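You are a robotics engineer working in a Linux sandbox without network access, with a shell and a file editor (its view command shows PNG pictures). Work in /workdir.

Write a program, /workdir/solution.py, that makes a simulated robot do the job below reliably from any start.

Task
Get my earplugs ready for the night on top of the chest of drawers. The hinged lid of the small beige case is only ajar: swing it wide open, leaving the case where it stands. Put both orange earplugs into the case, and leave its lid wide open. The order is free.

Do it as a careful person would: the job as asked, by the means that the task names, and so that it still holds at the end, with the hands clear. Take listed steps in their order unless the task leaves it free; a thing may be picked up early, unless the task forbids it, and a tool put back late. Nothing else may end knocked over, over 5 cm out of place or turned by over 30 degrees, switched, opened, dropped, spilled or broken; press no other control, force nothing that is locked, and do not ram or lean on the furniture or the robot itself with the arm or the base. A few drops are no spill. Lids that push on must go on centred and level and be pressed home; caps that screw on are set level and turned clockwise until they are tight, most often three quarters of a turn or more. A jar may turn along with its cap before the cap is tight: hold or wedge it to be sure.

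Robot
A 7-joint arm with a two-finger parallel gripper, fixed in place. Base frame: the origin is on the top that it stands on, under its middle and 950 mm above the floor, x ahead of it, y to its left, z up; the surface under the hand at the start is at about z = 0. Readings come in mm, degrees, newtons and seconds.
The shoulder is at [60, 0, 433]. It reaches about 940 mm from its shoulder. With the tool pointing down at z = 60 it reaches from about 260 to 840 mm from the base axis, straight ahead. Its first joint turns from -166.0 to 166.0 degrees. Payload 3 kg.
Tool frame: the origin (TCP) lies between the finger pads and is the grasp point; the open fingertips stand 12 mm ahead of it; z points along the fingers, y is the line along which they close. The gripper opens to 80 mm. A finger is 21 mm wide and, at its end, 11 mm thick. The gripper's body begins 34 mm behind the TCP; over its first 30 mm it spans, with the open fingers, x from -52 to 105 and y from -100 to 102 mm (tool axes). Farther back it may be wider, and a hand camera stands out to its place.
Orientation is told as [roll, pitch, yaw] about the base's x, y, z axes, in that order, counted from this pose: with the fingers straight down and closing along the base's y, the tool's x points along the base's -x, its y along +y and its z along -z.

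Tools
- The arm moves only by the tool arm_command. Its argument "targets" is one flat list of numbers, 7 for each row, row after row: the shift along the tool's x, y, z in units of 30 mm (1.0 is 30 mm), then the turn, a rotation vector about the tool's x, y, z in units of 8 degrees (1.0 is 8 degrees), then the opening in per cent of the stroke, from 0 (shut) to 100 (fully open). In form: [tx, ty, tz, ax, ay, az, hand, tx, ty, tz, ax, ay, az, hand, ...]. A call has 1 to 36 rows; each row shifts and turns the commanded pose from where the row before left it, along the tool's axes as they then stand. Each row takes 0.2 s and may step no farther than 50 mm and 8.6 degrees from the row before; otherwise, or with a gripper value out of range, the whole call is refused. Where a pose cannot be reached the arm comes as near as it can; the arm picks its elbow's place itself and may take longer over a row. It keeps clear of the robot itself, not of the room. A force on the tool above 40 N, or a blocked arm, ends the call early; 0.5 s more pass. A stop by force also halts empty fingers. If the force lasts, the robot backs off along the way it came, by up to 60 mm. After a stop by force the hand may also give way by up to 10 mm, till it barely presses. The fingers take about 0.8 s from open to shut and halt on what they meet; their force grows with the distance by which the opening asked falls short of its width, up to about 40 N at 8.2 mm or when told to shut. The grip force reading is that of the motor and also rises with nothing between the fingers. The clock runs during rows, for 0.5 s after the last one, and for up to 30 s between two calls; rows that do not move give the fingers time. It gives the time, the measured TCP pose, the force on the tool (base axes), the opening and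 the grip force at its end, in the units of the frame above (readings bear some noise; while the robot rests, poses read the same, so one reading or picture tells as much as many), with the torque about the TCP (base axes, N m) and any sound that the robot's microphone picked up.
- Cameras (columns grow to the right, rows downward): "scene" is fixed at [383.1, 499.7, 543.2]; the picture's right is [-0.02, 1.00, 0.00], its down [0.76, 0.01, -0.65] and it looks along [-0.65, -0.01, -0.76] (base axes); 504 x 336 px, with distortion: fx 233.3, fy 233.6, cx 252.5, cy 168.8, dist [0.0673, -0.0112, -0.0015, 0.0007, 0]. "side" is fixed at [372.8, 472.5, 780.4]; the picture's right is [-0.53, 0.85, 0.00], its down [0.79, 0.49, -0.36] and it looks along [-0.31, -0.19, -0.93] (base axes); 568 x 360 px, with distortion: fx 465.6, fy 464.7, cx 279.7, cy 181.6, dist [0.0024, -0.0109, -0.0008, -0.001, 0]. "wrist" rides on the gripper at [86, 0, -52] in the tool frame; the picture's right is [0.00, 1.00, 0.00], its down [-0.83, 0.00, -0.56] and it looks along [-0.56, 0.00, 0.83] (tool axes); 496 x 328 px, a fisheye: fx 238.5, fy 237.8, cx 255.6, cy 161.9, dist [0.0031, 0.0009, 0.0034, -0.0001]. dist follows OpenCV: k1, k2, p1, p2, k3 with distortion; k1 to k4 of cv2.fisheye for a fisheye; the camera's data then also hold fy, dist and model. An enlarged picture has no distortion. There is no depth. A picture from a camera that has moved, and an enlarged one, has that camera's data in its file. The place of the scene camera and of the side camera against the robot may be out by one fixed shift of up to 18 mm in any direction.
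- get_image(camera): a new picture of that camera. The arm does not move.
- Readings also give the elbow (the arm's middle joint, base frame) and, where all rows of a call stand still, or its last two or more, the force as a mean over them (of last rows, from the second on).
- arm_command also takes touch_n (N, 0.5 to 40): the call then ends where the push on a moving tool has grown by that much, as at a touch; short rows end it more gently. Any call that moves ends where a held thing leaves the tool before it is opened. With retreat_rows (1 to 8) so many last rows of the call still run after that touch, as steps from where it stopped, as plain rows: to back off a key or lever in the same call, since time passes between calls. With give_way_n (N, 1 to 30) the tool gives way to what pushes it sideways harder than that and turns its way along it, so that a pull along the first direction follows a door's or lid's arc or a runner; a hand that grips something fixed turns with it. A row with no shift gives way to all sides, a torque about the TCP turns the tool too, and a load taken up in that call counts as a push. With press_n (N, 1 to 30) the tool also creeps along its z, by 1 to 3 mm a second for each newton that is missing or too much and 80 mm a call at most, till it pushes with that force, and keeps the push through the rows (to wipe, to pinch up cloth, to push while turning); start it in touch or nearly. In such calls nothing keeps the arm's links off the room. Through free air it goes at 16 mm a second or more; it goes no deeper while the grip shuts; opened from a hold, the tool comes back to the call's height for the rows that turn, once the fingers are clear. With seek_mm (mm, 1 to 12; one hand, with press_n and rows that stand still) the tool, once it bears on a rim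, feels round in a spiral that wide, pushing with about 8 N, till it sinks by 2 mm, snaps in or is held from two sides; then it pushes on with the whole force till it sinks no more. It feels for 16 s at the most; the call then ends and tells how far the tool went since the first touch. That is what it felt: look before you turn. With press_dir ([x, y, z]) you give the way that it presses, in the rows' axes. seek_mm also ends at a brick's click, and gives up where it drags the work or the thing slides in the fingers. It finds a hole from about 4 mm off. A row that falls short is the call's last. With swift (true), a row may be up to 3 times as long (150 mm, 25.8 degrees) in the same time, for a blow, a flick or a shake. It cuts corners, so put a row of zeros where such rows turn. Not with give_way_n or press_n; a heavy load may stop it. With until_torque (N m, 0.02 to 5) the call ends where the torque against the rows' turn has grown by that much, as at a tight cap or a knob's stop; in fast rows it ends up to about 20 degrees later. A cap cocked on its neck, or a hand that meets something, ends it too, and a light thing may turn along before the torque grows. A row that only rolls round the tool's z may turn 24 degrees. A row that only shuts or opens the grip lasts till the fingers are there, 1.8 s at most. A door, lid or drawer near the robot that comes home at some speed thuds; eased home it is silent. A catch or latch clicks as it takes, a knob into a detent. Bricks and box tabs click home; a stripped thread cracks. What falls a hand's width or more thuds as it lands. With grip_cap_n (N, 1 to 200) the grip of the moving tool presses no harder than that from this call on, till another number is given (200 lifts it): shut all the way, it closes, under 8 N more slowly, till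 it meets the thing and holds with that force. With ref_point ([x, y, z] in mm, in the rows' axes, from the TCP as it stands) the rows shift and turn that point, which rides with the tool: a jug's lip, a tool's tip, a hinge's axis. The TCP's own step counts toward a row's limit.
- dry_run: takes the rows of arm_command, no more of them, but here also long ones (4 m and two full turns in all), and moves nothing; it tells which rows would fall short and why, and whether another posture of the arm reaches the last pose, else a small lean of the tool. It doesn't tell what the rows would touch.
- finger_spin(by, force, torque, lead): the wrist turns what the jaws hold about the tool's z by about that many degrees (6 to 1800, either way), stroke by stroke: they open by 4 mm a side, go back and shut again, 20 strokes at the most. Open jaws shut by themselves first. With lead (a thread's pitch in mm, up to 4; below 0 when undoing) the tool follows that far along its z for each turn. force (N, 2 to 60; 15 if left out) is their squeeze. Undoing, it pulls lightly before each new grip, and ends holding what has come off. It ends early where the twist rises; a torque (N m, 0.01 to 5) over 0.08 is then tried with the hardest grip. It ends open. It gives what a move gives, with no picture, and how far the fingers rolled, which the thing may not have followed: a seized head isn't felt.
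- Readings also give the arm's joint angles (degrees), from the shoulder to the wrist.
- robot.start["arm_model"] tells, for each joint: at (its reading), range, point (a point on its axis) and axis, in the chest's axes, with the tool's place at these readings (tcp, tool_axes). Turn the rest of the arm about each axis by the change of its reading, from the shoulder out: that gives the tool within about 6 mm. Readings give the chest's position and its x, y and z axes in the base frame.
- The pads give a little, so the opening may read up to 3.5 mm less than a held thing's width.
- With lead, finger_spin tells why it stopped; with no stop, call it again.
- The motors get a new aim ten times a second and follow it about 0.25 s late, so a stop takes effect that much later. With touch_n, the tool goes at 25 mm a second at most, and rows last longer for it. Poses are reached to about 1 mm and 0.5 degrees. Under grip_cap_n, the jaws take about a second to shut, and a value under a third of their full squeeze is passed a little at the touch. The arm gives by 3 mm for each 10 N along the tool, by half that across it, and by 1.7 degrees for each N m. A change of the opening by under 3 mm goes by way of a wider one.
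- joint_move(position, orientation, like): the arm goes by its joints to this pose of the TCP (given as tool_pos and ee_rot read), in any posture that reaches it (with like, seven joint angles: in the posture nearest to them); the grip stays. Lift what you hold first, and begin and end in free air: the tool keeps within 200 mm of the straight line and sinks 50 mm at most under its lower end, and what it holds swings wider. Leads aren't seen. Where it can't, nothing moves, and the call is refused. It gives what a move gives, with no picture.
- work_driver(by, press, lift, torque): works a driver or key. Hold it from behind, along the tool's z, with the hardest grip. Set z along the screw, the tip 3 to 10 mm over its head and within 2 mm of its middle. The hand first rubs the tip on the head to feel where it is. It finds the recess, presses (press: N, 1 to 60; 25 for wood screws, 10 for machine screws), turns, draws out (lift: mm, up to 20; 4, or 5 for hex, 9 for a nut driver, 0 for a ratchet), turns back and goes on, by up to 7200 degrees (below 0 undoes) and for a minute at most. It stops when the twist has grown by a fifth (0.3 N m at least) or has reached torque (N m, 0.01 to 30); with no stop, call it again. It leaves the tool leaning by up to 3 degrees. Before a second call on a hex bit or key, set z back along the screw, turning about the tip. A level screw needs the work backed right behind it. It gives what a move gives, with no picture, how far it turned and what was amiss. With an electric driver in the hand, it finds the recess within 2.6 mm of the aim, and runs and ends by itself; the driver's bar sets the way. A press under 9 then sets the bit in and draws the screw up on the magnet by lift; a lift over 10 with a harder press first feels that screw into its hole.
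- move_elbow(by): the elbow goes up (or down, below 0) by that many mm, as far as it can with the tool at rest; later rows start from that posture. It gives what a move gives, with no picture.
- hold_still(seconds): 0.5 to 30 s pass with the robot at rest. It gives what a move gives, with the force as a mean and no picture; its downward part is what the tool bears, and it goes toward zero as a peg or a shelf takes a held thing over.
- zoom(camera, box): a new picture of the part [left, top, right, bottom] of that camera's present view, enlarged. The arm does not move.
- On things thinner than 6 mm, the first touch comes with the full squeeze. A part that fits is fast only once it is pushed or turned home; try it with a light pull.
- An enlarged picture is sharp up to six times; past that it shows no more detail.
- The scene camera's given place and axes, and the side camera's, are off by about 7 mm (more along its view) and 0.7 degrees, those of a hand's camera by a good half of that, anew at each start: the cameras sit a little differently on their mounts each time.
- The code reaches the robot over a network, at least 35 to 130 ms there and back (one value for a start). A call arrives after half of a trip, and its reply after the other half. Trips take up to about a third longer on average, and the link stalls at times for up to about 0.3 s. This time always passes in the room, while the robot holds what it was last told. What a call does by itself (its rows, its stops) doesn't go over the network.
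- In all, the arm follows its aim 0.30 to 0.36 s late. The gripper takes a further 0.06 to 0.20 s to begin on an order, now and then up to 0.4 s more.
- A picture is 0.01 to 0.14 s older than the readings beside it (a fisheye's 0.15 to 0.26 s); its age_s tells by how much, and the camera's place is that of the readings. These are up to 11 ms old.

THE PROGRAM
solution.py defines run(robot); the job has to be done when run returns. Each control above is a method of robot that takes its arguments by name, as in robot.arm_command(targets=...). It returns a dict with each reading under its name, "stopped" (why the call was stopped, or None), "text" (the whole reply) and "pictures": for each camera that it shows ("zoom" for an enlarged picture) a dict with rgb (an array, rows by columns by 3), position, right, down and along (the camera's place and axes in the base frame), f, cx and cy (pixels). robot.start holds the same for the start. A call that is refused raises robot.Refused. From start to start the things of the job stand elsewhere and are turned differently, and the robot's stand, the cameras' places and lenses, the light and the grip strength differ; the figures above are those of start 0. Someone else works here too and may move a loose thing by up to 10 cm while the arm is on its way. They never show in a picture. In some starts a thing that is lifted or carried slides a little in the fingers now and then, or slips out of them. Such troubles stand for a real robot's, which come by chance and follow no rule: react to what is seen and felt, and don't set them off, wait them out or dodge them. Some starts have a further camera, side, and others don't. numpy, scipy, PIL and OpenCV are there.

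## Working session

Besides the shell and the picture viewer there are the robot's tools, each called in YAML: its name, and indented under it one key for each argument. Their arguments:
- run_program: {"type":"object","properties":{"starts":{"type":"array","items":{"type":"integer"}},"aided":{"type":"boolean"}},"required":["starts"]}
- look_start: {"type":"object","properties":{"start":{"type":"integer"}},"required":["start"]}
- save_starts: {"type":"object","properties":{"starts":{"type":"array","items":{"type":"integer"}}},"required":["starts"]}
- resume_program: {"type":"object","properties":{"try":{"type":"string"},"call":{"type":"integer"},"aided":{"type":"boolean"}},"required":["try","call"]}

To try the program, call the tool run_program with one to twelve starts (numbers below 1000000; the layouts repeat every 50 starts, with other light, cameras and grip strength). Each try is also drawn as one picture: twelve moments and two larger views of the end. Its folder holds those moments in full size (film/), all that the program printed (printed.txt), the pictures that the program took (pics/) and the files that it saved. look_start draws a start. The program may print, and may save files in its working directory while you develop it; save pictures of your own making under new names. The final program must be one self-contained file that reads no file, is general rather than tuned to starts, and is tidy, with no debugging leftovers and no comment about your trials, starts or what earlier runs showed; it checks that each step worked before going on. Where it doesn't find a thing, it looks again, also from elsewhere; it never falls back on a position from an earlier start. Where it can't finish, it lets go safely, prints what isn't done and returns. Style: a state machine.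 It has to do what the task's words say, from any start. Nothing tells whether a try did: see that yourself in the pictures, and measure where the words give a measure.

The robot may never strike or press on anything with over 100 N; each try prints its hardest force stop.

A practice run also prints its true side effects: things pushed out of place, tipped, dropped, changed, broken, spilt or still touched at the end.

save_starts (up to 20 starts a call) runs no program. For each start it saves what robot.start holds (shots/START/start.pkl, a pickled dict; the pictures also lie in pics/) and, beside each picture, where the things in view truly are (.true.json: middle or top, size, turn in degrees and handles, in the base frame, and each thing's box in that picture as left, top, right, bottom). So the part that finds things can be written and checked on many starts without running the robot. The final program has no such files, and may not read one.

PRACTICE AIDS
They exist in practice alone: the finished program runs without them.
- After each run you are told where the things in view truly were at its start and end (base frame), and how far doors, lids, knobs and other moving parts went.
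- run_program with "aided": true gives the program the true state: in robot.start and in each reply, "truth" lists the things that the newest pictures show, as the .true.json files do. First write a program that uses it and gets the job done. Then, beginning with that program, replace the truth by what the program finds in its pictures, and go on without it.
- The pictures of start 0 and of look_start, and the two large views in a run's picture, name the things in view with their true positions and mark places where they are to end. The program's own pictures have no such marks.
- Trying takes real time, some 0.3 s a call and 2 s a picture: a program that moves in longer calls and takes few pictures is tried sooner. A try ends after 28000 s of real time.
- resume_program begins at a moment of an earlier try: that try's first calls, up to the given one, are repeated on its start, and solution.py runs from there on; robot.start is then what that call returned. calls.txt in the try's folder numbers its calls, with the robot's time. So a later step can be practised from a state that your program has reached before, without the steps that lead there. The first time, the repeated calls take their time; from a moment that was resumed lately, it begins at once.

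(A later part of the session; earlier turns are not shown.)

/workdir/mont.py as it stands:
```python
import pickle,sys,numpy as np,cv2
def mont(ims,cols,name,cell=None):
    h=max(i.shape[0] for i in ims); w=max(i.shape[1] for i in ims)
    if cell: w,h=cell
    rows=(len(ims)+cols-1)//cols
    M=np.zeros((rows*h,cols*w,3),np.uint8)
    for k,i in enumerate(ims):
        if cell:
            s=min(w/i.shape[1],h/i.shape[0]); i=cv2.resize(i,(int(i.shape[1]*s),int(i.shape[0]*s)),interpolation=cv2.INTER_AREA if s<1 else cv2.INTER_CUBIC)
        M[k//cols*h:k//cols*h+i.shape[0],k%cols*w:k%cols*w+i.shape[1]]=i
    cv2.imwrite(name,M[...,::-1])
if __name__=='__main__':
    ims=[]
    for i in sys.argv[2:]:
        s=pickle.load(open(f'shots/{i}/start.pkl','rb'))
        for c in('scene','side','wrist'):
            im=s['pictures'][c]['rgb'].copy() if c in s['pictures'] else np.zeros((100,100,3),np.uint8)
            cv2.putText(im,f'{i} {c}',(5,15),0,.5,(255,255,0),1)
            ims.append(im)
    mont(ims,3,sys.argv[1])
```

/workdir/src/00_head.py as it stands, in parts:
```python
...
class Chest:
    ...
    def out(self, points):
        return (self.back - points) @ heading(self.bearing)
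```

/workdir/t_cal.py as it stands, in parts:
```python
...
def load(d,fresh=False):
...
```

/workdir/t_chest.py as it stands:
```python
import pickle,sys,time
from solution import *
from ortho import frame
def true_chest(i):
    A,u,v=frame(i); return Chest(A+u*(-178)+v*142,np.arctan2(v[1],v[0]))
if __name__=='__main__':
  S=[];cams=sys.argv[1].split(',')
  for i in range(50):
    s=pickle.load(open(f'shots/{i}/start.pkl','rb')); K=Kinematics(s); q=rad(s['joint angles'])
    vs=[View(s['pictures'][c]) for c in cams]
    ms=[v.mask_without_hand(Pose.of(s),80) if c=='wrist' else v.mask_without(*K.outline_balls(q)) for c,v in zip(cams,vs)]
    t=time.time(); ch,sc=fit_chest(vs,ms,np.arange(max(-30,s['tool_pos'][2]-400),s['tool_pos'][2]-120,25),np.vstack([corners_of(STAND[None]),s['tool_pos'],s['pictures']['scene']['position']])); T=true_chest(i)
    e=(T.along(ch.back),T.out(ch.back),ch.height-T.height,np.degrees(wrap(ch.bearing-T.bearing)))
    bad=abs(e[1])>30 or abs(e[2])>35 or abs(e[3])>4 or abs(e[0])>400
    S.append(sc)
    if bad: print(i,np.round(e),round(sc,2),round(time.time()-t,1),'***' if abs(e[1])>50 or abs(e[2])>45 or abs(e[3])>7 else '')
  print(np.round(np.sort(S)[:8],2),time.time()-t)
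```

run_program:
  starts: [3,19,48,23,42,47,4,22,10,29,0,7]
  aided: true

```text
start 3: the program ran to its end; ended at 43 s after 24 calls; force stops 0; side effects: none; picture: runs/011_start3/film.png
truly, at the start (base frame, mm): earplug case lid middle [282.0, 266.0, 28.0], turned to 29.6 degrees (shut 0.0, open 115.0); orange earplug middle [430.0, 150.0, 4.0], turned 90.0 degrees; beige earplug case middle [286.0, 265.0, 8.0], turned 78.0 degrees; orange earplug middle [490.0, 50.0, 4.0], turned 90.0 degrees; black usb charger middle [560.0, -110.0, 13.0], turned -180.0 degrees
truly, at the end (base frame, mm): earplug case lid middle [282.0, 266.0, 28.0], turned to 29.6 degrees (shut 0.0, open 115.0); orange earplug middle [430.0, 150.0, 4.0], turned 90.0 degrees; beige earplug case middle [286.0, 265.0, 8.0], turned 78.0 degrees; orange earplug middle [490.0, 50.0, 4.0], turned 90.0 degrees; black usb charger middle [560.0, -110.0, 13.0], turned -180.0 degrees; top chest drawer middle [250.0, -4.0, -140.0], slid to 0.0 (shut 0.0, open 343.0); face cloth middle [31.0, 29.0, 3.0]
truly, parts that move: earplug case lid turns from 0 (shut) to 115 (open) degrees: 29.6 at the start, 29.6 to 29.6 on the way, 29.6 at the end; top chest drawer slides from 0 (shut) to 343 (open) mm: 0 at the start, 0 to 0 on the way, 0 at the end
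view [0. 5.] 1
2 1 True [  5.  -4.   0. 138.   0.  45.   5.] [ 5. -0. -5.  0. -0.  0.  0.] None 7.2
2 1 True [-36.  16.  45. 121.  -6.  77.  13.] [ 4. -1. -4. -0.  1. -0. -1.] None 9.3
view [ 0. 20.] 1
1 1 True [-87.   9.  97. 148.   5.  40.  57.] [ 0.  0. -0.  0. -1. -0.  1.] None 13.2
view [ 0. 34.] 1
1 2 True [-45.   5.  48. 153.   2.  31.  -3.] [ 0. -0.  0. -0. -0. -0.  0.] None 16.8
1 2 True [ -3.   0.  -0. 158.   0.  22. -63.] [-29.  -0.  29.  -0.  -0.  -0.  -0.] None 19.1
view [ 0. 20.] 1
1 1 True [ -6.   6.   9. 147. -34.  22. -95.] [-2.  0.  2. -0. -0.  0. -0.] None 22.2
[ 1.09114890e+00  2.56379223e+00 -9.17082460e-01 -6.52780135e-04
  1.91545307e-03 -5.96341866e-03] -0.4944851850709455 1496 0.5029132834502629
view [90. 45.] 1
1 1 True [ 14.  21.  22. 170.  -5. -15. -50.] [ 1.  0. -1. -0. -1. -0.  1.] None 34.0
view [ 0. 45.] 1
1 1 True [ 15.  21.  21. 170.  -7. -15. -49.] [ 0.  0. -0. -0.  0.  0. -0.] None 36.1
view [ 0. 34.] 1
2 1 True [ 17.   8.   0. 160.   0.  12.  17.] [ 2. -0. -2. -0.  2.  0. -2.] None 40.5
2 1 True [ 18.  26.   1. 152. -17.   2.  36.] [ 0. -0.  0.  0.  2.  0. -2.] None 41.9

start 19: the program ran to its end; ended at 39 s after 23 calls; force stops 0; side effects: none; picture: runs/011_start19/film.png
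truly, at the start (base frame, mm): earplug case lid middle [101.0, 511.0, 28.0], turned to 29.6 degrees (shut 0.0, open 115.0); orange earplug middle [163.0, 445.0, 4.0], turned 135.0 degrees; beige earplug case middle [97.0, 513.0, 8.0], turned -114.0 degrees; orange earplug middle [276.0, 417.0, 4.0], turned 135.0 degrees; black usb charger middle [438.0, 354.0, 13.0], turned -135.0 degrees
truly, at the end (base frame, mm): earplug case lid middle [101.0, 511.0, 28.0], turned to 29.6 degrees (shut 0.0, open 115.0); orange earplug middle [163.0, 445.0, 4.0], turned 135.0 degrees; beige earplug case middle [97.0, 513.0, 8.0], turned -114.0 degrees; orange earplug middle [276.0, 417.0, 4.0], turned 135.0 degrees; black usb charger middle [438.0, 354.0, 13.0], turned -135.0 degrees; face cloth middle [-34.0, 78.0, 3.0]
truly, parts that move: earplug case lid turns from 0 (shut) to 115 (open) degrees: 29.6 at the start, 29.6 to 29.6 on the way, 29.6 at the end
view [0. 5.] 1
1 1 True [ 56.  15.   6. 117.   7.  77.  14.] [-1. -0.  1. -0. -0.  0.  0.] None 7.0
view [ 0. 20.] 1
1 1 True [ 63.   3.   6. 142.  21.  40.  58.] [-3. -0.  3. -0. -1. -0.  1.] None 10.2
view [ 0. 34.] 1
1 2 True [ 58.   2.   5. 149.  10.  31.   5.] [-4. -0.  4.  0. -0. -0.  0.] None 13.7
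1 2 True [ 57.   1.  -0. 156.   0.  22. -48.] [-8.  0.  8. -0. -0.  0.  0.] None 15.8
view [ 0. 20.] 1
1 1 True [ 55.   9.   7. 142. -32.  27. -85.] [-4.  0.  4. -0. -1.  1.  1.] None 18.9
[ 2.27929454e+00 -5.68521381e-01  3.02420983e+00  2.20851249e-04
  8.52277561e-03  3.42664167e-03] -0.7180791369008709 1481 0.4820347087723868
view [60. 45.] 1.2
1 1 True [ 67.  21.  13. 151.  -3.  -1. -23.] [ 1. -0. -1. -0.  1.  0. -0.] None 30.7
view [ 0. 45.] 1
1 1 True [ 52.  31.  23. 140. -18.   6. -45.] [-0.  0.  0. -0. -1.  0.  1.] None 33.3
view [ 0. 34.] 1
1 2 True [ 65.  30.  12. 141. -10.   7.  -6.] [-0. -0. -0. -0. -1.  0.  1.] None 36.4
1 2 True [ 78.  29.   0. 143.  -0.   8.  33.] [-0. -0.  0.  0.  0. -0. -0.] None 38.3

start 48: the program ran to its end; ended at 40 s after 23 calls; force stops 0; side effects: none; picture: runs/011_start48/film.png
truly, at the start (base frame, mm): earplug case lid middle [96.0, 510.0, 28.0], turned to 29.6 degrees (shut 0.0, open 115.0); orange earplug middle [163.0, 445.0, 4.0], turned 135.0 degrees; beige earplug case middle [95.0, 514.0, 8.0], turned -176.0 degrees; orange earplug middle [276.0, 417.0, 4.0], turned 135.0 degrees; black usb charger middle [438.0, 354.0, 13.0], turned -135.0 degrees
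truly, at the end (base frame, mm): earplug case lid middle [96.0, 510.0, 28.0], turned to 29.6 degrees (shut 0.0, open 115.0); orange earplug middle [163.0, 445.0, 4.0], turned 135.0 degrees; beige earplug case middle [95.0, 514.0, 8.0], turned -176.0 degrees; orange earplug middle [276.0, 417.0, 4.0], turned 135.0 degrees; black usb charger middle [438.0, 354.0, 13.0], turned -135.0 degrees; top chest drawer middle [144.0, 209.0, -140.0], slid to 0.0 (shut 0.0, open 343.0); face cloth middle [-34.0, 78.0, 3.0]
truly, parts that move: earplug case lid turns from 0 (shut) to 115 (open) degrees: 29.6 at the start, 29.6 to 29.6 on the way, 29.6 at the end; top chest drawer slides from 0 (shut) to 343 (open) mm: 0 at the start, 0 to 0 on the way, 0 at the end
view [0. 5.] 1
1 1 True [ 51.  14.  11. 117.   6.  77.  14.] [-3.  0.  4.  0. -1. -0.  1.] None 5.8
view [ 0. 20.] 1
1 1 True [ 61.   3.   6. 143.  20.  40.  56.] [-5. -0.  5.  0. -0. -0.  0.] None 9.2
view [ 0. 34.] 1
1 2 True [ 56.   2.   5. 150.  10.  31.   3.] [-4. -0.  4.  0. -1.  0.  0.] None 12.8
1 2 True [ 55.   1.  -0. 157.   0.  22. -50.] [-8.  0.  8. -0. -1. -0.  0.] None 15.1
view [ 0. 20.] 1
1 1 True [ 53.   9.   7. 143. -32.  26. -86.] [-4.  0.  3. -0. -1.  0.  1.] None 18.4
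[ 1.57589446e-01  1.89477364e-01  3.97683719e+00 -3.58822198e-03
  2.43975342e-03 -1.98762751e-03] 0.546885189679621 1560 0.5188522934913635
view [60. 45.] 1.2
1 1 True [ 67.  21.  13. 151.  -4.  -1. -22.] [ 1. -0. -0. -0.  0. -0. -0.] None 30.3
view [ 0. 45.] 1
1 1 True [ 52.  31.  23. 140. -18.   6. -45.] [-1.  0.  0. -0. -1.  0.  1.] None 33.1
view [ 0. 34.] 1
1 2 True [ 65.  30.  12. 141. -10.   7.  -6.] [-1.  0.  1. -0. -1.  0.  1.] None 36.5
1 2 True [ 78.  29.   0. 143.  -0.   8.  33.] [ 0.  0. -0.  0.  0. -0. -0.] None 38.4

start 23: the program ran to its end; ended at 44 s after 25 calls; force stops 0; side effects: none; picture: runs/011_start23/film.png
truly, at the start (base frame, mm): earplug case lid middle [481.0, -64.0, 28.0], turned to 29.6 degrees (shut 0.0, open 115.0); orange earplug middle [481.0, -198.0, 4.0], turned 45.0 degrees; beige earplug case middle [477.0, -64.0, 8.0], turned -91.0 degrees; orange earplug middle [453.0, -311.0, 4.0], turned 45.0 degrees; face cloth middle [113.0, -2.0, 3.0]; black usb charger middle [389.0, -474.0, 13.0], turned 135.0 degrees
truly, at the end (base frame, mm): earplug case lid middle [481.0, -64.0, 28.0], turned to 29.6 degrees (shut 0.0, open 115.0); orange earplug middle [481.0, -198.0, 4.0], turned 45.0 degrees; beige earplug case middle [477.0, -64.0, 8.0], turned -91.0 degrees; orange earplug middle [453.0, -311.0, 4.0], turned 45.0 degrees; black usb charger middle [389.0, -474.0, 13.0], turned 135.0 degrees; face cloth middle [113.0, -2.0, 3.0]
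truly, parts that move: earplug case lid turns from 0 (shut) to 115 (open) degrees: 29.6 at the start, 29.6 to 29.6 on the way, 29.6 at the end
view [0. 5.] 1
2 1 True [-37.  -9.   0. 167.   0.  22.   8.] [ 0. -0. -0.  0. -0. -0.  0.] None 6.2
2 1 True [-58.  12.  21. 121.  -0.  76.   9.] [ 4. -0. -5.  0.  1.  0. -1.] None 8.3
view [ 0. 20.] 1
1 2 True [ -2.   1. -34. 134.   2.  58.  33.] [-14.  -0.  14.  -0.  -0.   0.   0.] None 12.0
1 2 True [ 50. -10. -85. 148.   4.  40.  58.] [-2.  2.  2.  0.  3. -0. -2.] None 14.7
view [ 0. 34.] 1
1 2 True [  0.  -4. -41. 153.   4.  31.  -3.] [ 1. -0. -1.  0. -0. -0. -0.] None 18.2
1 2 True [-47.   0.  -0. 158.   0.  22. -62.] [ 36.   0. -36.  -0.  -0.   0.   0.] None 20.4
view [ 0. 20.] 1
1 1 True [-30.   6. -10. 147. -30.  21. -98.] [ 1.  0. -1. -0.  1.  0. -1.] None 23.4
[ 1.69549325e+00  1.86003349e+00  5.49669453e+00 -1.43103568e-03
  2.36603822e-03 -8.23923975e-03] -1.1712462276656825 1458 0.5898387261799403
view [75. 45.] 1
1 1 True [-38.  24.  17. 158. -16.  -7. -37.] [ 1. -0.  0.  0.  4. -0. -3.] None 35.4
view [ 0. 45.] 1
1 1 True [-48.  25.  24. 155. -19.  -2. -52.] [-0.  0.  0. -0. -2. -0.  1.] None 37.8
view [ 0. 34.] 1
1 2 True [-42.  28.  16. 148. -21.   4.  -7.] [ 0.  0.  0.  0.  2.  0. -2.] None 40.9
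1 2 True [-36.  30.   7. 141. -22.  10.  37.] [ 3. -0. -2.  0.  4. -1. -3.] None 42.8

start 42: the program ran to its end; ended at 47 s after 25 calls; force stops 0; side effects: none; picture: runs/011_start42/film.png
truly, at the start (base frame, mm): earplug case lid middle [46.0, 349.0, 28.0], turned to 29.6 degrees (shut 0.0, open 115.0); orange earplug middle [233.0, 445.0, 4.0], turned 135.0 degrees; beige earplug case middle [50.0, 351.0, 8.0], turned 113.0 degrees; orange earplug middle [346.0, 417.0, 4.0], turned 135.0 degrees; black usb charger middle [509.0, 354.0, 13.0], turned -135.0 degrees
truly, at the end (base frame, mm): earplug case lid middle [46.0, 349.0, 28.0], turned to 29.6 degrees (shut 0.0, open 115.0); orange earplug middle [233.0, 445.0, 4.0], turned 135.0 degrees; beige earplug case middle [50.0, 351.0, 8.0], turned 113.0 degrees; orange earplug middle [346.0, 417.0, 4.0], turned 135.0 degrees; black usb charger middle [509.0, 354.0, 13.0], turned -135.0 degrees; top chest drawer middle [215.0, 209.0, -140.0], slid to 0.0 (shut 0.0, open 343.0); face cloth middle [37.0, 78.0, 3.0]
truly, parts that move: earplug case lid turns from 0 (shut) to 115 (open) degrees: 29.6 at the start, 29.6 to 29.6 on the way, 29.6 at the end; top chest drawer slides from 0 (shut) to 343 (open) mm: 0 at the start, 0 to 0 on the way, 0 at the end
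view [0. 5.] 1
1 1 True [ 36.  13.  21. 120.   1.  76.  12.] [ 2. -0. -2.  0.  0. -0. -0.] None 7.9
view [ 0. 20.] 1
1 1 True [-28.  10.  88. 146.   4.  39.  62.] [ 0. -1. -0. -0.  2.  0. -2.] None 12.0
view [ 0. 34.] 1
1 2 True [ 10.   5.  44. 152.   3.  31.   2.] [ 2. -0. -2.  0.  0. -0. -0.] None 15.6
1 2 True [ 48.   0.  -0. 158.  -0.  22. -57.] [-30.   0.  30.  -0.  -0.   0.   0.] None 17.9
view [ 0. 20.] 1
1 1 True [ 45.   7.   9. 145. -34.  24. -90.] [-5.  0.  5. -0. -1.  0.  0.] None 20.8
[ 0.55036744  1.00004179 -1.41332329 -0.0112222   0.00299708 -0.00752049] 0.40798641930009777 1675 0.6448198812348501
view [-45.   5.] 1
1 3 True [ 32.  16.  26. 149. -23.  21. -39.] [-0. -0.  0.  0.  0.  0. -0.] None 33.0
1 3 True [ 23.  25.  39. 153. -12.  17.  13.] [ 0. -0.  0. -0.  1.  0. -1.] None 35.1
1 3 True [ 15.  34.  52. 157.   0.  14.  64.] [ 1. -0.  0.  0.  3. -0. -2.] None 37.2
view [ 0. 34.] 1
1 2 True [ 46.  25.  28. 160. -16.   8.  21.] [-0.  0.  0. -0. -1.  0.  1.] None 40.3
1 2 True [ 77.  16.   4. 162. -34.   2. -20.] [-1. -0.  1. -0. -2.  0.  1.] None 42.2
view [ 0. 34.] 1
1 1 True [ 60.  31.   6. 139. -16.  11.  36.] [ 1. -0. -1. -0.  2.  0. -1.] None 45.7

start 47: the program ran to its end; ended at 48 s after 24 calls; force stops 0; side effects: none; picture: runs/011_start47/film.png
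truly, at the start (base frame, mm): earplug case lid middle [582.0, -137.0, 178.0], turned to 29.6 degrees (shut 0.0, open 115.0); orange earplug middle [420.0, -100.0, 154.0], turned -90.0 degrees; beige earplug case middle [580.0, -133.0, 158.0], turned -155.0 degrees; orange earplug middle [360.0, 0.0, 154.0], turned -90.0 degrees; face cloth middle [819.0, 21.0, 153.0]; top chest drawer middle [600.0, 54.0, 10.0], slid to 0.0 (shut 0.0, open 343.0)
truly, at the end (base frame, mm): earplug case lid middle [582.0, -137.0, 178.0], turned to 29.6 degrees (shut 0.0, open 115.0); orange earplug middle [420.0, -100.0, 154.0], turned -90.0 degrees; beige earplug case middle [580.0, -133.0, 158.0], turned -155.0 degrees; orange earplug middle [360.0, 0.0, 154.0], turned -90.0 degrees; black usb charger middle [290.0, 160.0, 163.0], turned 0.0 degrees; top chest drawer middle [600.0, 54.0, 10.0], slid to 0.0 (shut 0.0, open 343.0); face cloth middle [819.0, 21.0, 153.0]
truly, parts that move: earplug case lid turns from 0 (shut) to 115 (open) degrees: 29.6 at the start, 29.6 to 29.6 on the way, 29.6 at the end; top chest drawer slides from 0 (shut) to 343 (open) mm: 0 at the start, 0 to 0 on the way, 0 at the end
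view [0. 5.] 1
1 1 True [ -1.   1.  -0. 107.  -0. 101.  -0.] [-13.  -0.  13.   0.  -0.  -0.   0.] None 10.0
view [ 0. 20.] 1
1 1 True [-14. -20.  12. 137.  -8.  71. -50.] [ 1.  0. -1.  0. -0. -0.  0.] None 13.8
view [ 0. 34.] 1
1 2 True [ -9. -22.  14. 143.   0.  63.   7.] [ 0.  0. -0. -0.  0. -0.  0.] None 17.4
1 2 True [ -5. -24.  16. 149.   8.  55.  65.] [-0.  0.  0. -0. -0.  0. -0.] None 19.8
view [ 0. 20.] 1
1 1 True [-51. -25.  49. 141.  38.  54. 104.] [ 3.  1. -3.  0. -2. -1.  1.] None 23.3
[-2.45177552e-01 -1.19571089e+00 -4.23855672e+00  3.79306914e-04
  5.20858241e-06  1.66739647e-03] 149.17904203540908 1652 0.7992774418422153
view [-30.  34.] 1.2
1 2 True [-31. -11.  23. 139.  18.  47.  61.] [ 1.  0. -1. -0. -0. -0.  0.] None 35.3
1 2 True [-13.   2.   0. 137.  -0.  42.  17.] [-17.   0.  17.   0.  -1.  -0.   1.] None 37.3
view [ 0. 34.] 1
1 1 True [-12.  10.   0. 131.  -0.  39.  78.] [-1.  0.  1.  0. -0. -0.  0.] None 41.2
view [ 0. 34.] 1
1 2 True [-15.   1.   1. 147.  -0.  33.  31.] [-2. -0.  2.  0.  0. -0.  0.] None 44.6
1 2 True [-16.  -9.  -0. 163.  -0.  26. -16.] [ 1.  0. -1.  0.  0. -0. -0.] None 46.7

start 4: the program ran to its end; ended at 54 s after 28 calls; force stops 0; side effects: none; picture: runs/011_start4/film.png
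truly, at the start (base frame, mm): earplug case lid middle [252.0, 503.0, 28.0], turned to 29.6 degrees (shut 0.0, open 115.0); orange earplug middle [198.0, 481.0, 4.0], turned 135.0 degrees; beige earplug case middle [252.0, 507.0, 8.0], turned 172.0 degrees; orange earplug middle [311.0, 453.0, 4.0], turned 135.0 degrees; face cloth middle [2.0, 113.0, 3.0]
truly, at the end (base frame, mm): earplug case lid middle [252.0, 503.0, 28.0], turned to 29.6 degrees (shut 0.0, open 115.0); orange earplug middle [198.0, 481.0, 4.0], turned 135.0 degrees; beige earplug case middle [252.0, 507.0, 8.0], turned 172.0 degrees; orange earplug middle [311.0, 453.0, 4.0], turned 135.0 degrees; black usb charger middle [474.0, 389.0, 13.0], turned -135.0 degrees; face cloth middle [2.0, 113.0, 3.0]
truly, parts that move: earplug case lid turns from 0 (shut) to 115 (open) degrees: 29.6 at the start, 29.6 to 29.6 on the way, 29.6 at the end
view [0. 5.] 1
2 2 True [ 93. -39.  -0. 166.  -4.  50.  73.] [-3.  0.  4. -0.  3. -0. -2.] None 8.9
2 2 True [127. -49. -43. 168. -37.  59.  73.] [-0. -0.  0.  0.  0. -0. -0.] None 11.2
2 2 True [ 92. -17. -21. 142. -15.  68.  43.] [-3.  0.  3.  0.  1. -0. -1.] None 13.2
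2 2 True [ 57.  14.   2. 117.   8.  77.  13.] [ 0.  0. -0. -0.  0.  0. -0.] None 15.1
view [ 0. 20.] 1
1 1 True [ 60.   3.   5. 142.  21.  40.  57.] [ 2.  0. -2. -0.  0.  0.  0.] None 18.4
view [ 0. 34.] 1
1 2 True [ 58.   2.   2. 149.  10.  31.   5.] [-1.  0.  1. -0. -0.  0. -0.] None 22.1
1 2 True [ 54.   1.  -0. 157.  -0.  22. -48.] [-2.  0.  2. -0. -0.  0.  0.] None 24.3
view [ 0. 20.] 1
1 1 True [ 57.   9.   1. 142. -30.  26. -86.] [-4.  0.  4. -0. -1.  0.  1.] None 27.5
[ 2.36065183e+00  1.60839089e+00  6.45444798e+00 -3.91211146e-03
  5.65363073e-03 -1.92656838e-03] -1.0070732625807093 1570 0.6070418783596583
view [ 0. 34.] 1
1 2 True [ 62.  19.   3. 136. -16.  23. -29.] [-1.  0.  1. -0. -0. -0.  0.] None 39.3
1 2 True [ 70.  30.   0. 130.  -0.  20.  28.] [ 0.  0. -0. -0. -0.  0.  0.] None 41.6
view [ 0. 34.] 1
1 2 True [ 69.  30.  -0. 130.  -0.  20. -18.] [-1.  0.  1. -0. -1. -0.  1.] None 45.0
1 2 True [ 67.  31.  -0. 129.   0.  21. -65.] [-1.  0.  1. -0. -1.  0.  1.] None 47.1
view [ 0. 34.] 1
1 2 True [ 66.  32.   4. 131.  -9.  17. -10.] [-0.  0.  0. -0. -1.  0.  1.] None 50.7
1 2 True [ 65.  33.   7. 134. -16.  14.  44.] [-0.  0.  0. -0.  0.  0. -0.] None 52.9

start 22: the program ran to its end; ended at 50 s after 25 calls; force stops 0; side effects: none; picture: runs/011_start22/film.png
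truly, at the start (base frame, mm): earplug case lid middle [305.0, -308.0, 178.0], turned to 29.6 degrees (shut 0.0, open 115.0); orange earplug middle [226.0, -368.0, 154.0], turned -135.0 degrees; beige earplug case middle [303.0, -311.0, 158.0], turned -41.0 degrees; orange earplug middle [255.0, -255.0, 154.0], turned -135.0 degrees; black usb charger middle [318.0, -92.0, 163.0], turned -45.0 degrees
truly, at the end (base frame, mm): earplug case lid middle [305.0, -308.0, 178.0], turned to 29.6 degrees (shut 0.0, open 115.0); orange earplug middle [226.0, -368.0, 154.0], turned -135.0 degrees; beige earplug case middle [303.0, -311.0, 158.0], turned -41.0 degrees; orange earplug middle [255.0, -255.0, 154.0], turned -135.0 degrees; black usb charger middle [318.0, -92.0, 163.0], turned -45.0 degrees; face cloth middle [594.0, -564.0, 153.0]
truly, parts that move: earplug case lid turns from 0 (shut) to 115 (open) degrees: 29.6 at the start, 29.6 to 29.6 on the way, 29.6 at the end
view [0. 5.] 1
1 1 True [-51.   2.  -0. 110.  -3.  97.  -6.] [-4. -0.  4.  0. -0. -0. -0.] None 11.6
view [ 0. 20.] 1
1 1 True [-52. -17.  -2. 139. -14.  66. -52.] [ 3. -0. -2.  0. -1. -0.  1.] None 14.8
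view [ 0. 34.] 1
1 2 True [-45. -20.  -2. 146.  -7.  58.   6.] [-1.  0.  1. -0.  1.  0. -0.] None 18.4
1 2 True [-41. -22.   0. 152.  -0.  50.  64.] [ 0.  0. -0. -0. -0.  0.  0.] None 20.6
view [ 0. 20.] 1
1 1 True [-77. -15.  25. 143.  26.  46. 106.] [ 3.  0. -3. -0. -1. -0.  1.] None 23.8
[ 2.07469918e+00  1.34747574e+00  9.97308420e-01 -9.04028151e-04
  5.27051625e-03 -8.86928771e-04] 149.74285431030322 1571 0.6783826095717294
view [ 0. 34.] 1
1 2 True [-63. -14.  11. 152.  12.  39.  50.] [ 2.  0. -2.  0. -1. -0.  1.] None 35.4
1 2 True [-52. -13.  -0. 160.  -0.  33.  -7.] [-1. -0.  1. -0.  1. -0. -1.] None 37.7
view [ 0. 34.] 1
1 2 True [-51. -12.   1. 159.   0.  33.  39.] [-0.  0.  0.  0. -0.  0.  0.] None 40.9
1 2 True [-49. -10.   0. 157.  -0.  33.  86.] [-2. -0.  2.  0.  1. -0. -0.] None 43.0
view [ 0. 34.] 1
1 2 True [-59.  -7.   1. 157.   0.  30.  32.] [ 4. -0. -4.  0. -1. -0.  0.] None 46.3
1 2 True [-66.  -4.  -0. 157.  -0.  27. -21.] [ 6. -0. -6.  0. -0. -0.  0.] None 48.5

start 10: the program ran to its end; ended at 48 s after 25 calls; force stops 0; side effects: none; picture: runs/011_start10/film.png
truly, at the start (base frame, mm): earplug case lid middle [378.0, 129.0, 178.0], turned to 29.6 degrees (shut 0.0, open 115.0); orange earplug middle [420.0, -100.0, 154.0], turned -90.0 degrees; beige earplug case middle [381.0, 131.0, 158.0], turned 126.0 degrees; orange earplug middle [360.0, 0.0, 154.0], turned -90.0 degrees; face cloth middle [819.0, 21.0, 153.0]; black usb charger middle [290.0, 160.0, 163.0], turned 0.0 degrees; top chest drawer middle [600.0, 54.0, 10.0], slid to 0.0 (shut 0.0, open 343.0)
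truly, at the end (base frame, mm): earplug case lid middle [378.0, 129.0, 178.0], turned to 29.6 degrees (shut 0.0, open 115.0); orange earplug middle [420.0, -100.0, 154.0], turned -90.0 degrees; beige earplug case middle [381.0, 131.0, 158.0], turned 126.0 degrees; orange earplug middle [360.0, 0.0, 154.0], turned -90.0 degrees; black usb charger middle [290.0, 160.0, 163.0], turned 0.0 degrees; top chest drawer middle [600.0, 54.0, 10.0], slid to 0.0 (shut 0.0, open 343.0); face cloth middle [819.0, 21.0, 153.0]
truly, parts that move: earplug case lid turns from 0 (shut) to 115 (open) degrees: 29.6 at the start, 29.6 to 29.6 on the way, 29.6 at the end; top chest drawer slides from 0 (shut) to 343 (open) mm: 0 at the start, 0 to 0 on the way, 0 at the end
view [ 0. 20.] 1
1 1 True [-23. -25.  21. 134.   8.  84.  -7.] [ 1. -0. -1.  0. -0. -0.  0.] None 9.5
view [ 0. 20.] 1
1 1 True [-23. -21.  21. 137.  -4.  71. -52.] [ 0.  0. -0. -0. -0.  0.  0.] None 12.9
view [ 0. 34.] 1
1 2 True [-16. -23.  21. 143.   3.  63.   6.] [-0. -0.  0. -0.  0.  0. -0.] None 16.5
1 2 True [ -9. -24.  22. 148.  11.  55.  65.] [-1. -0.  1. -0.  1.  0. -0.] None 18.8
view [ 0. 20.] 1
1 1 True [-50. -25.  49. 141.  38.  53. 106.] [ 2.  1. -2.  0. -1. -1.  1.] None 22.1
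[ 3.59260547e+00  9.47062707e-02  6.74440427e+00  8.27156052e-03
 -3.27404388e-03  5.17269688e-03] 149.8315610930317 1678 0.7573512281690326
view [ 0. 20.] 1
1 2 True [-15. -18.  24. 148.  22.  51.  61.] [-2. -0.  2. -0.  1.  0. -1.] None 33.8
1 2 True [ 19. -11.   1. 155.   7.  50.  15.] [-3. -0.  3.  0.  1. -0. -1.] None 35.8
view [ 0. 34.] 1
1 2 True [ 10. -15.  14. 159.  10.  42.  60.] [ 2.  0. -2. -0. -1. -0.  1.] None 39.1
1 2 True [  5. -18.  23. 163.  13.  34. 106.] [-0. -0.  0.  0. -0.  0.  0.] None 41.2
view [ 0. 34.] 1
1 2 True [ -6. -13.  12. 163.   6.  30.  45.] [ 2.  0. -2.  0. -1. -0.  0.] None 44.9
1 2 True [-16.  -9.  -0. 163.  -0.  26. -16.] [ 4.  0. -4. -0. -1.  0.  1.] None 47.3

start 29: the program ran to its end; ended at 47 s after 25 calls; force stops 0; side effects: none; picture: runs/011_start29/film.png
truly, at the start (base frame, mm): earplug case lid middle [428.0, 321.0, 28.0], turned to 29.6 degrees (shut 0.0, open 115.0); orange earplug middle [198.0, 481.0, 4.0], turned 135.0 degrees; beige earplug case middle [426.0, 325.0, 8.0], turned -162.0 degrees; orange earplug middle [311.0, 453.0, 4.0], turned 135.0 degrees; black usb charger middle [474.0, 389.0, 13.0], turned -135.0 degrees
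truly, at the end (base frame, mm): earplug case lid middle [428.0, 321.0, 28.0], turned to 29.6 degrees (shut 0.0, open 115.0); orange earplug middle [198.0, 481.0, 4.0], turned 135.0 degrees; beige earplug case middle [426.0, 325.0, 8.0], turned -162.0 degrees; orange earplug middle [311.0, 453.0, 4.0], turned 135.0 degrees; black usb charger middle [474.0, 389.0, 13.0], turned -135.0 degrees; top chest drawer middle [180.0, 244.0, -140.0], slid to 0.0 (shut 0.0, open 343.0); face cloth middle [2.0, 113.0, 3.0]
truly, parts that move: earplug case lid turns from 0 (shut) to 115 (open) degrees: 29.6 at the start, 29.6 to 29.6 on the way, 29.6 at the end; top chest drawer slides from 0 (shut) to 343 (open) mm: 0 at the start, 0 to 0 on the way, 0 at the end
view [0. 5.] 1
1 1 True [ 59.  14.   2. 117.   7.  77.  13.] [-2.  0.  3. -0. -1.  0.  1.] None 9.3
view [ 0. 20.] 1
1 1 True [ 62.   3.   6. 143.  20.  40.  56.] [-0.  0.  0. -0. -0.  0.  0.] None 12.4
view [ 0. 34.] 1
1 2 True [ 58.   2.   3. 150.  10.  31.   3.] [-2.  0.  2. -0. -0.  0.  0.] None 15.8
1 2 True [ 55.   1.  -0. 157.   0.  22. -50.] [-4.  0.  4.  0. -0.  0. -0.] None 17.9
view [ 0. 20.] 1
1 1 True [ 57.   8.   4. 143. -31.  26. -87.] [-4.  0.  4. -0. -1.  0.  1.] None 20.9
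[ 1.1261378   0.4534088  -0.56189093 -0.00598371 -0.0022587  -0.00159934] -0.5916462571829733 1616 0.6224122047424316
view [ 0. 34.] 1
1 2 True [ 47.  17.   4. 142. -16.  20. -45.] [-0.  0.  0. -0.  0.  0. -0.] None 32.4
1 2 True [ 41.  25.   0. 141.   0.  14.  -4.] [-0.  0.  0.  0.  0.  0.  0.] None 34.2
view [ 0. 34.] 1
1 2 True [ 40.  26.   0. 139.   0.  15. -50.] [-1.  0.  1. -0. -1.  0.  1.] None 37.5
1 2 True [ 39.  27.   0. 137.   0.  16. -96.] [-2.  0.  1. -0. -3. -0.  2.] None 39.4
view [ 0. 34.] 1
1 2 True [ 51.  30.   4. 136.  -9.  15. -26.] [-0. -0.  0. -0. -0.  0.  0.] None 43.2
1 2 True [ 65.  33.   7. 134. -16.  14.  41.] [ 1. -0. -1.  0.  2. -0. -1.] None 45.7

start 0: the program ran to its end; ended at 54 s after 27 calls; force stops 0; side effects: none; picture: runs/011_start0/film.png
truly, at the start (base frame, mm): earplug case lid middle [185.0, 397.0, 28.0], turned to 29.6 degrees (shut 0.0, open 115.0); orange earplug middle [198.0, 481.0, 4.0], turned 135.0 degrees; beige earplug case middle [187.0, 393.0, 8.0], turned 19.0 degrees; orange earplug middle [311.0, 453.0, 4.0], turned 135.0 degrees; face cloth middle [2.0, 113.0, 3.0]
truly, at the end (base frame, mm): earplug case lid middle [185.0, 397.0, 28.0], turned to 29.6 degrees (shut 0.0, open 115.0); orange earplug middle [198.0, 481.0, 4.0], turned 135.0 degrees; beige earplug case middle [187.0, 393.0, 8.0], turned 19.0 degrees; orange earplug middle [311.0, 453.0, 4.0], turned 135.0 degrees; black usb charger middle [474.0, 389.0, 13.0], turned -135.0 degrees; face cloth middle [2.0, 113.0, 3.0]
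truly, parts that move: earplug case lid turns from 0 (shut) to 115 (open) degrees: 29.6 at the start, 29.6 to 29.6 on the way, 29.6 at the end
view [0. 5.] 1
2 2 True [ 93. -39.  -1. 166.  -4.  50.  73.] [-3. -0.  3.  0.  3. -0. -2.] None 9.3
2 2 True [128. -48. -43. 167. -37.  58.  72.] [-5.  3.  5.  1.  4. -3. -3.] None 11.5
2 1 True [ 59.  14.   2. 117.   7.  77.  13.] [ 2.  0. -2. -0.  0.  0. -0.] None 14.3
view [ 0. 20.] 1
1 1 True [ 64.   3.   3. 143.  21.  41.  56.] [ 2.  0. -2.  0.  1. -0. -1.] None 17.7
view [ 0. 34.] 1
1 2 True [ 60.   2.   1. 150.  11.  31.   3.] [ 0.  0. -0. -0. -0.  0.  0.] None 21.4
1 2 True [ 55.   1.  -0. 157.  -0.  22. -50.] [ 0. -0. -0. -0.  1.  0. -0.] None 23.6
view [ 0. 20.] 1
1 1 True [ 61.   8.  -0. 143. -30.  26. -87.] [-4.  0.  4. -0. -1.  1.  1.] None 26.8
[-1.82329221e+00 -7.04426535e+00  8.67948544e-01 -3.11852645e-03
 -7.78557074e-06  1.13467015e-02] -0.27401572669832946 1350 0.5995785423687525
view [ 0. 34.] 1
1 2 True [ 65.  14.   2. 149. -16.  16. -29.] [-1.  0.  1.  0. -1. -0.  1.] None 39.0
1 2 True [ 73.  19.  -0. 154.  -0.   7.  28.] [ 1. -0. -1.  0.  1. -0. -1.] None 41.3
view [ 0. 34.] 1
1 2 True [ 72.  19.  -0. 154.   0.   7. -19.] [-1. -0.  1.  0. -0. -0. -0.] None 44.7
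1 2 True [ 70.  20.  -0. 153.   0.   7. -65.] [-3.  0.  2. -0. -4.  0.  3.] None 46.8
view [ 0. 34.] 1
1 2 True [ 66.  26.   4. 144. -10.  11. -11.] [-1.  0.  0. -0. -2.  0.  1.] None 50.4
1 2 True [ 65.  33.   7. 134. -16.  14.  41.] [ 1.  0. -0.  0.  1. -0. -1.] None 52.6

start 7: the program ran to its end; ended at 50 s after 25 calls; force stops 0; side effects: none; picture: runs/011_start7/film.png
truly, at the start (base frame, mm): earplug case lid middle [600.0, 153.0, 178.0], turned to 29.6 degrees (shut 0.0, open 115.0); orange earplug middle [420.0, -100.0, 154.0], turned -90.0 degrees; beige earplug case middle [597.0, 156.0, 158.0], turned -141.0 degrees; orange earplug middle [360.0, 0.0, 154.0], turned -90.0 degrees; black usb charger middle [290.0, 160.0, 163.0], turned 0.0 degrees; face cloth middle [819.0, 21.0, 153.0]; top chest drawer middle [600.0, 54.0, 10.0], slid to 0.0 (shut 0.0, open 343.0)
truly, at the end (base frame, mm): earplug case lid middle [600.0, 153.0, 178.0], turned to 29.6 degrees (shut 0.0, open 115.0); orange earplug middle [420.0, -100.0, 154.0], turned -90.0 degrees; beige earplug case middle [597.0, 156.0, 158.0], turned -141.0 degrees; orange earplug middle [360.0, 0.0, 154.0], turned -90.0 degrees; black usb charger middle [290.0, 160.0, 163.0], turned 0.0 degrees; top chest drawer middle [600.0, 54.0, 10.0], slid to 0.0 (shut 0.0, open 343.0); face cloth middle [819.0, 21.0, 153.0]
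truly, parts that move: earplug case lid turns from 0 (shut) to 115 (open) degrees: 29.6 at the start, 29.6 to 29.6 on the way, 29.6 at the end; top chest drawer slides from 0 (shut) to 343 (open) mm: 0 at the start, 0 to 0 on the way, 0 at the end
view [0. 5.] 1
1 1 True [ -0.   1.  -0. 109.  -0.  99.  -0.] [ 7. -0. -8.  0.  0. -0. -0.] None 11.0
view [ 0. 20.] 1
1 1 True [-24. -20.  21. 139.  -5.  68. -53.] [ 1. -0. -1.  0. -0. -0.  0.] None 14.5
view [ 0. 34.] 1
1 2 True [-17. -22.  21. 144.   3.  61.   5.] [-1.  0.  1. -0.  0.  0. -0.] None 18.1
1 2 True [-11. -24.  22. 150.  11.  53.  63.] [ 0.  0. -0. -0. -0.  0.  0.] None 20.4
view [ 0. 20.] 1
1 1 True [-51. -23.  50. 142.  38.  51. 104.] [ 3.  1. -3.  0. -2. -1.  2.] None 23.8
[ 8.77947247e-01  3.49182787e+00  2.78867915e+00 -7.48526165e-03
  2.78674585e-03 -2.18835023e-03] 149.38030532233643 1645 0.7379581928253174
view [ 0. 34.] 1
1 2 True [-16.  -5.  24. 135.  18.  45.  61.] [-2.  0.  2. -0. -0.  0. -0.] None 35.4
1 2 True [ 17.  11.   0. 129.  -0.  40.  17.] [-1.  0.  1. -0. -1. -0.  0.] None 37.4
view [ 0. 34.] 1
1 2 True [ 17.  13.   1. 126.  -0.  40.  63.] [-0.  0.  0. -0. -0.  0.  0.] None 40.7
1 2 True [ 18.  15.  -0. 124.  -0.  41. 108.] [ 1.  0. -1.  0. -0. -0.  0.] None 42.7
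view [ 0. 34.] 1
1 2 True [  1.   3.  -0. 143.  -0.  34.  46.] [ 3. -0. -3.  0.  0. -0. -0.] None 46.5
1 2 True [-16.  -9.  -0. 163.  -0.  26. -16.] [ 0.  0. -0.  0. -0. -0. -0.] None 48.9
```

```bash
cd /workdir; python3 t_cal.py runs/011_start*; python3 -c "
import pickle,glob,numpy as np,cv2
from mont import mont
ims=[]
for d in sorted(glob.glob('runs/011_start*')):
    o=pickle.load(open(f'{d}/out.pkl','rb'))
    for x in o['case']:
        im=x[0]['rgb'].copy(); cv2.putText(im,d[14:],(5,35),0,1.2,(255,255,0),2); ims.append(im)
mont(ims,6,'v/a.png',cell=(320,320))
"
```

```text
0 [-1.8 -7.   0.9] [-0.18 -0.    0.65] dz -0.28 1347 edge 6.1 0.0 0.6 along 180 3.2
10 [3.6 0.1 6.7] [ 0.47 -0.19  0.3 ] dz -0.17 1678 edge 4.0 -0.5 0.76 along 98 3.5
19 [ 2.3 -0.6  3. ] [0.01 0.49 0.2 ] dz -0.72 1481 edge 3.4 0.0 0.48 along 231 3.0
22 [2.1 1.3 1. ] [-0.05  0.3  -0.05] dz -0.26 1573 edge 4.4 0.0 0.68 along 116 2.9
23 [1.7 1.9 5.5] [-0.08  0.14 -0.47] dz -1.17 1456 edge 3.1 -0.25 0.59 along 180 2.8
29 [ 1.1  0.4 -0.6] [-0.34 -0.13 -0.09] dz -0.59 1618 edge 5.1 -0.5 0.62 along 180 2.8
3 [ 1.1  2.6 -0.9] [-0.04  0.11 -0.34] dz -0.49 1493 edge 4.0 0.0 0.5 along 248 2.8
4 [2.4 1.6 6.5] [-0.22  0.32 -0.11] dz -1.01 1567 edge 4.0 -0.12 0.61 along 201 2.8
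42 [ 0.6  1.  -1.4] [-0.64  0.17 -0.43] dz 0.41 1675 edge 2.9 0.0 0.64 along 181 2.7
47 [-0.2 -1.2 -4.2] [0.02 0.   0.1 ] dz -0.82 1652 edge 3.0 -0.13 0.8 along 98 3.2
48 [0.2 0.2 4. ] [-0.21  0.14 -0.11] dz 0.55 1562 edge 2.4 0.0 0.52 along 231 2.9
7 [0.9 3.5 2.8] [-0.43  0.16 -0.13] dz -0.62 1644 edge 2.0 0.13 0.74 along 98 3.3
```

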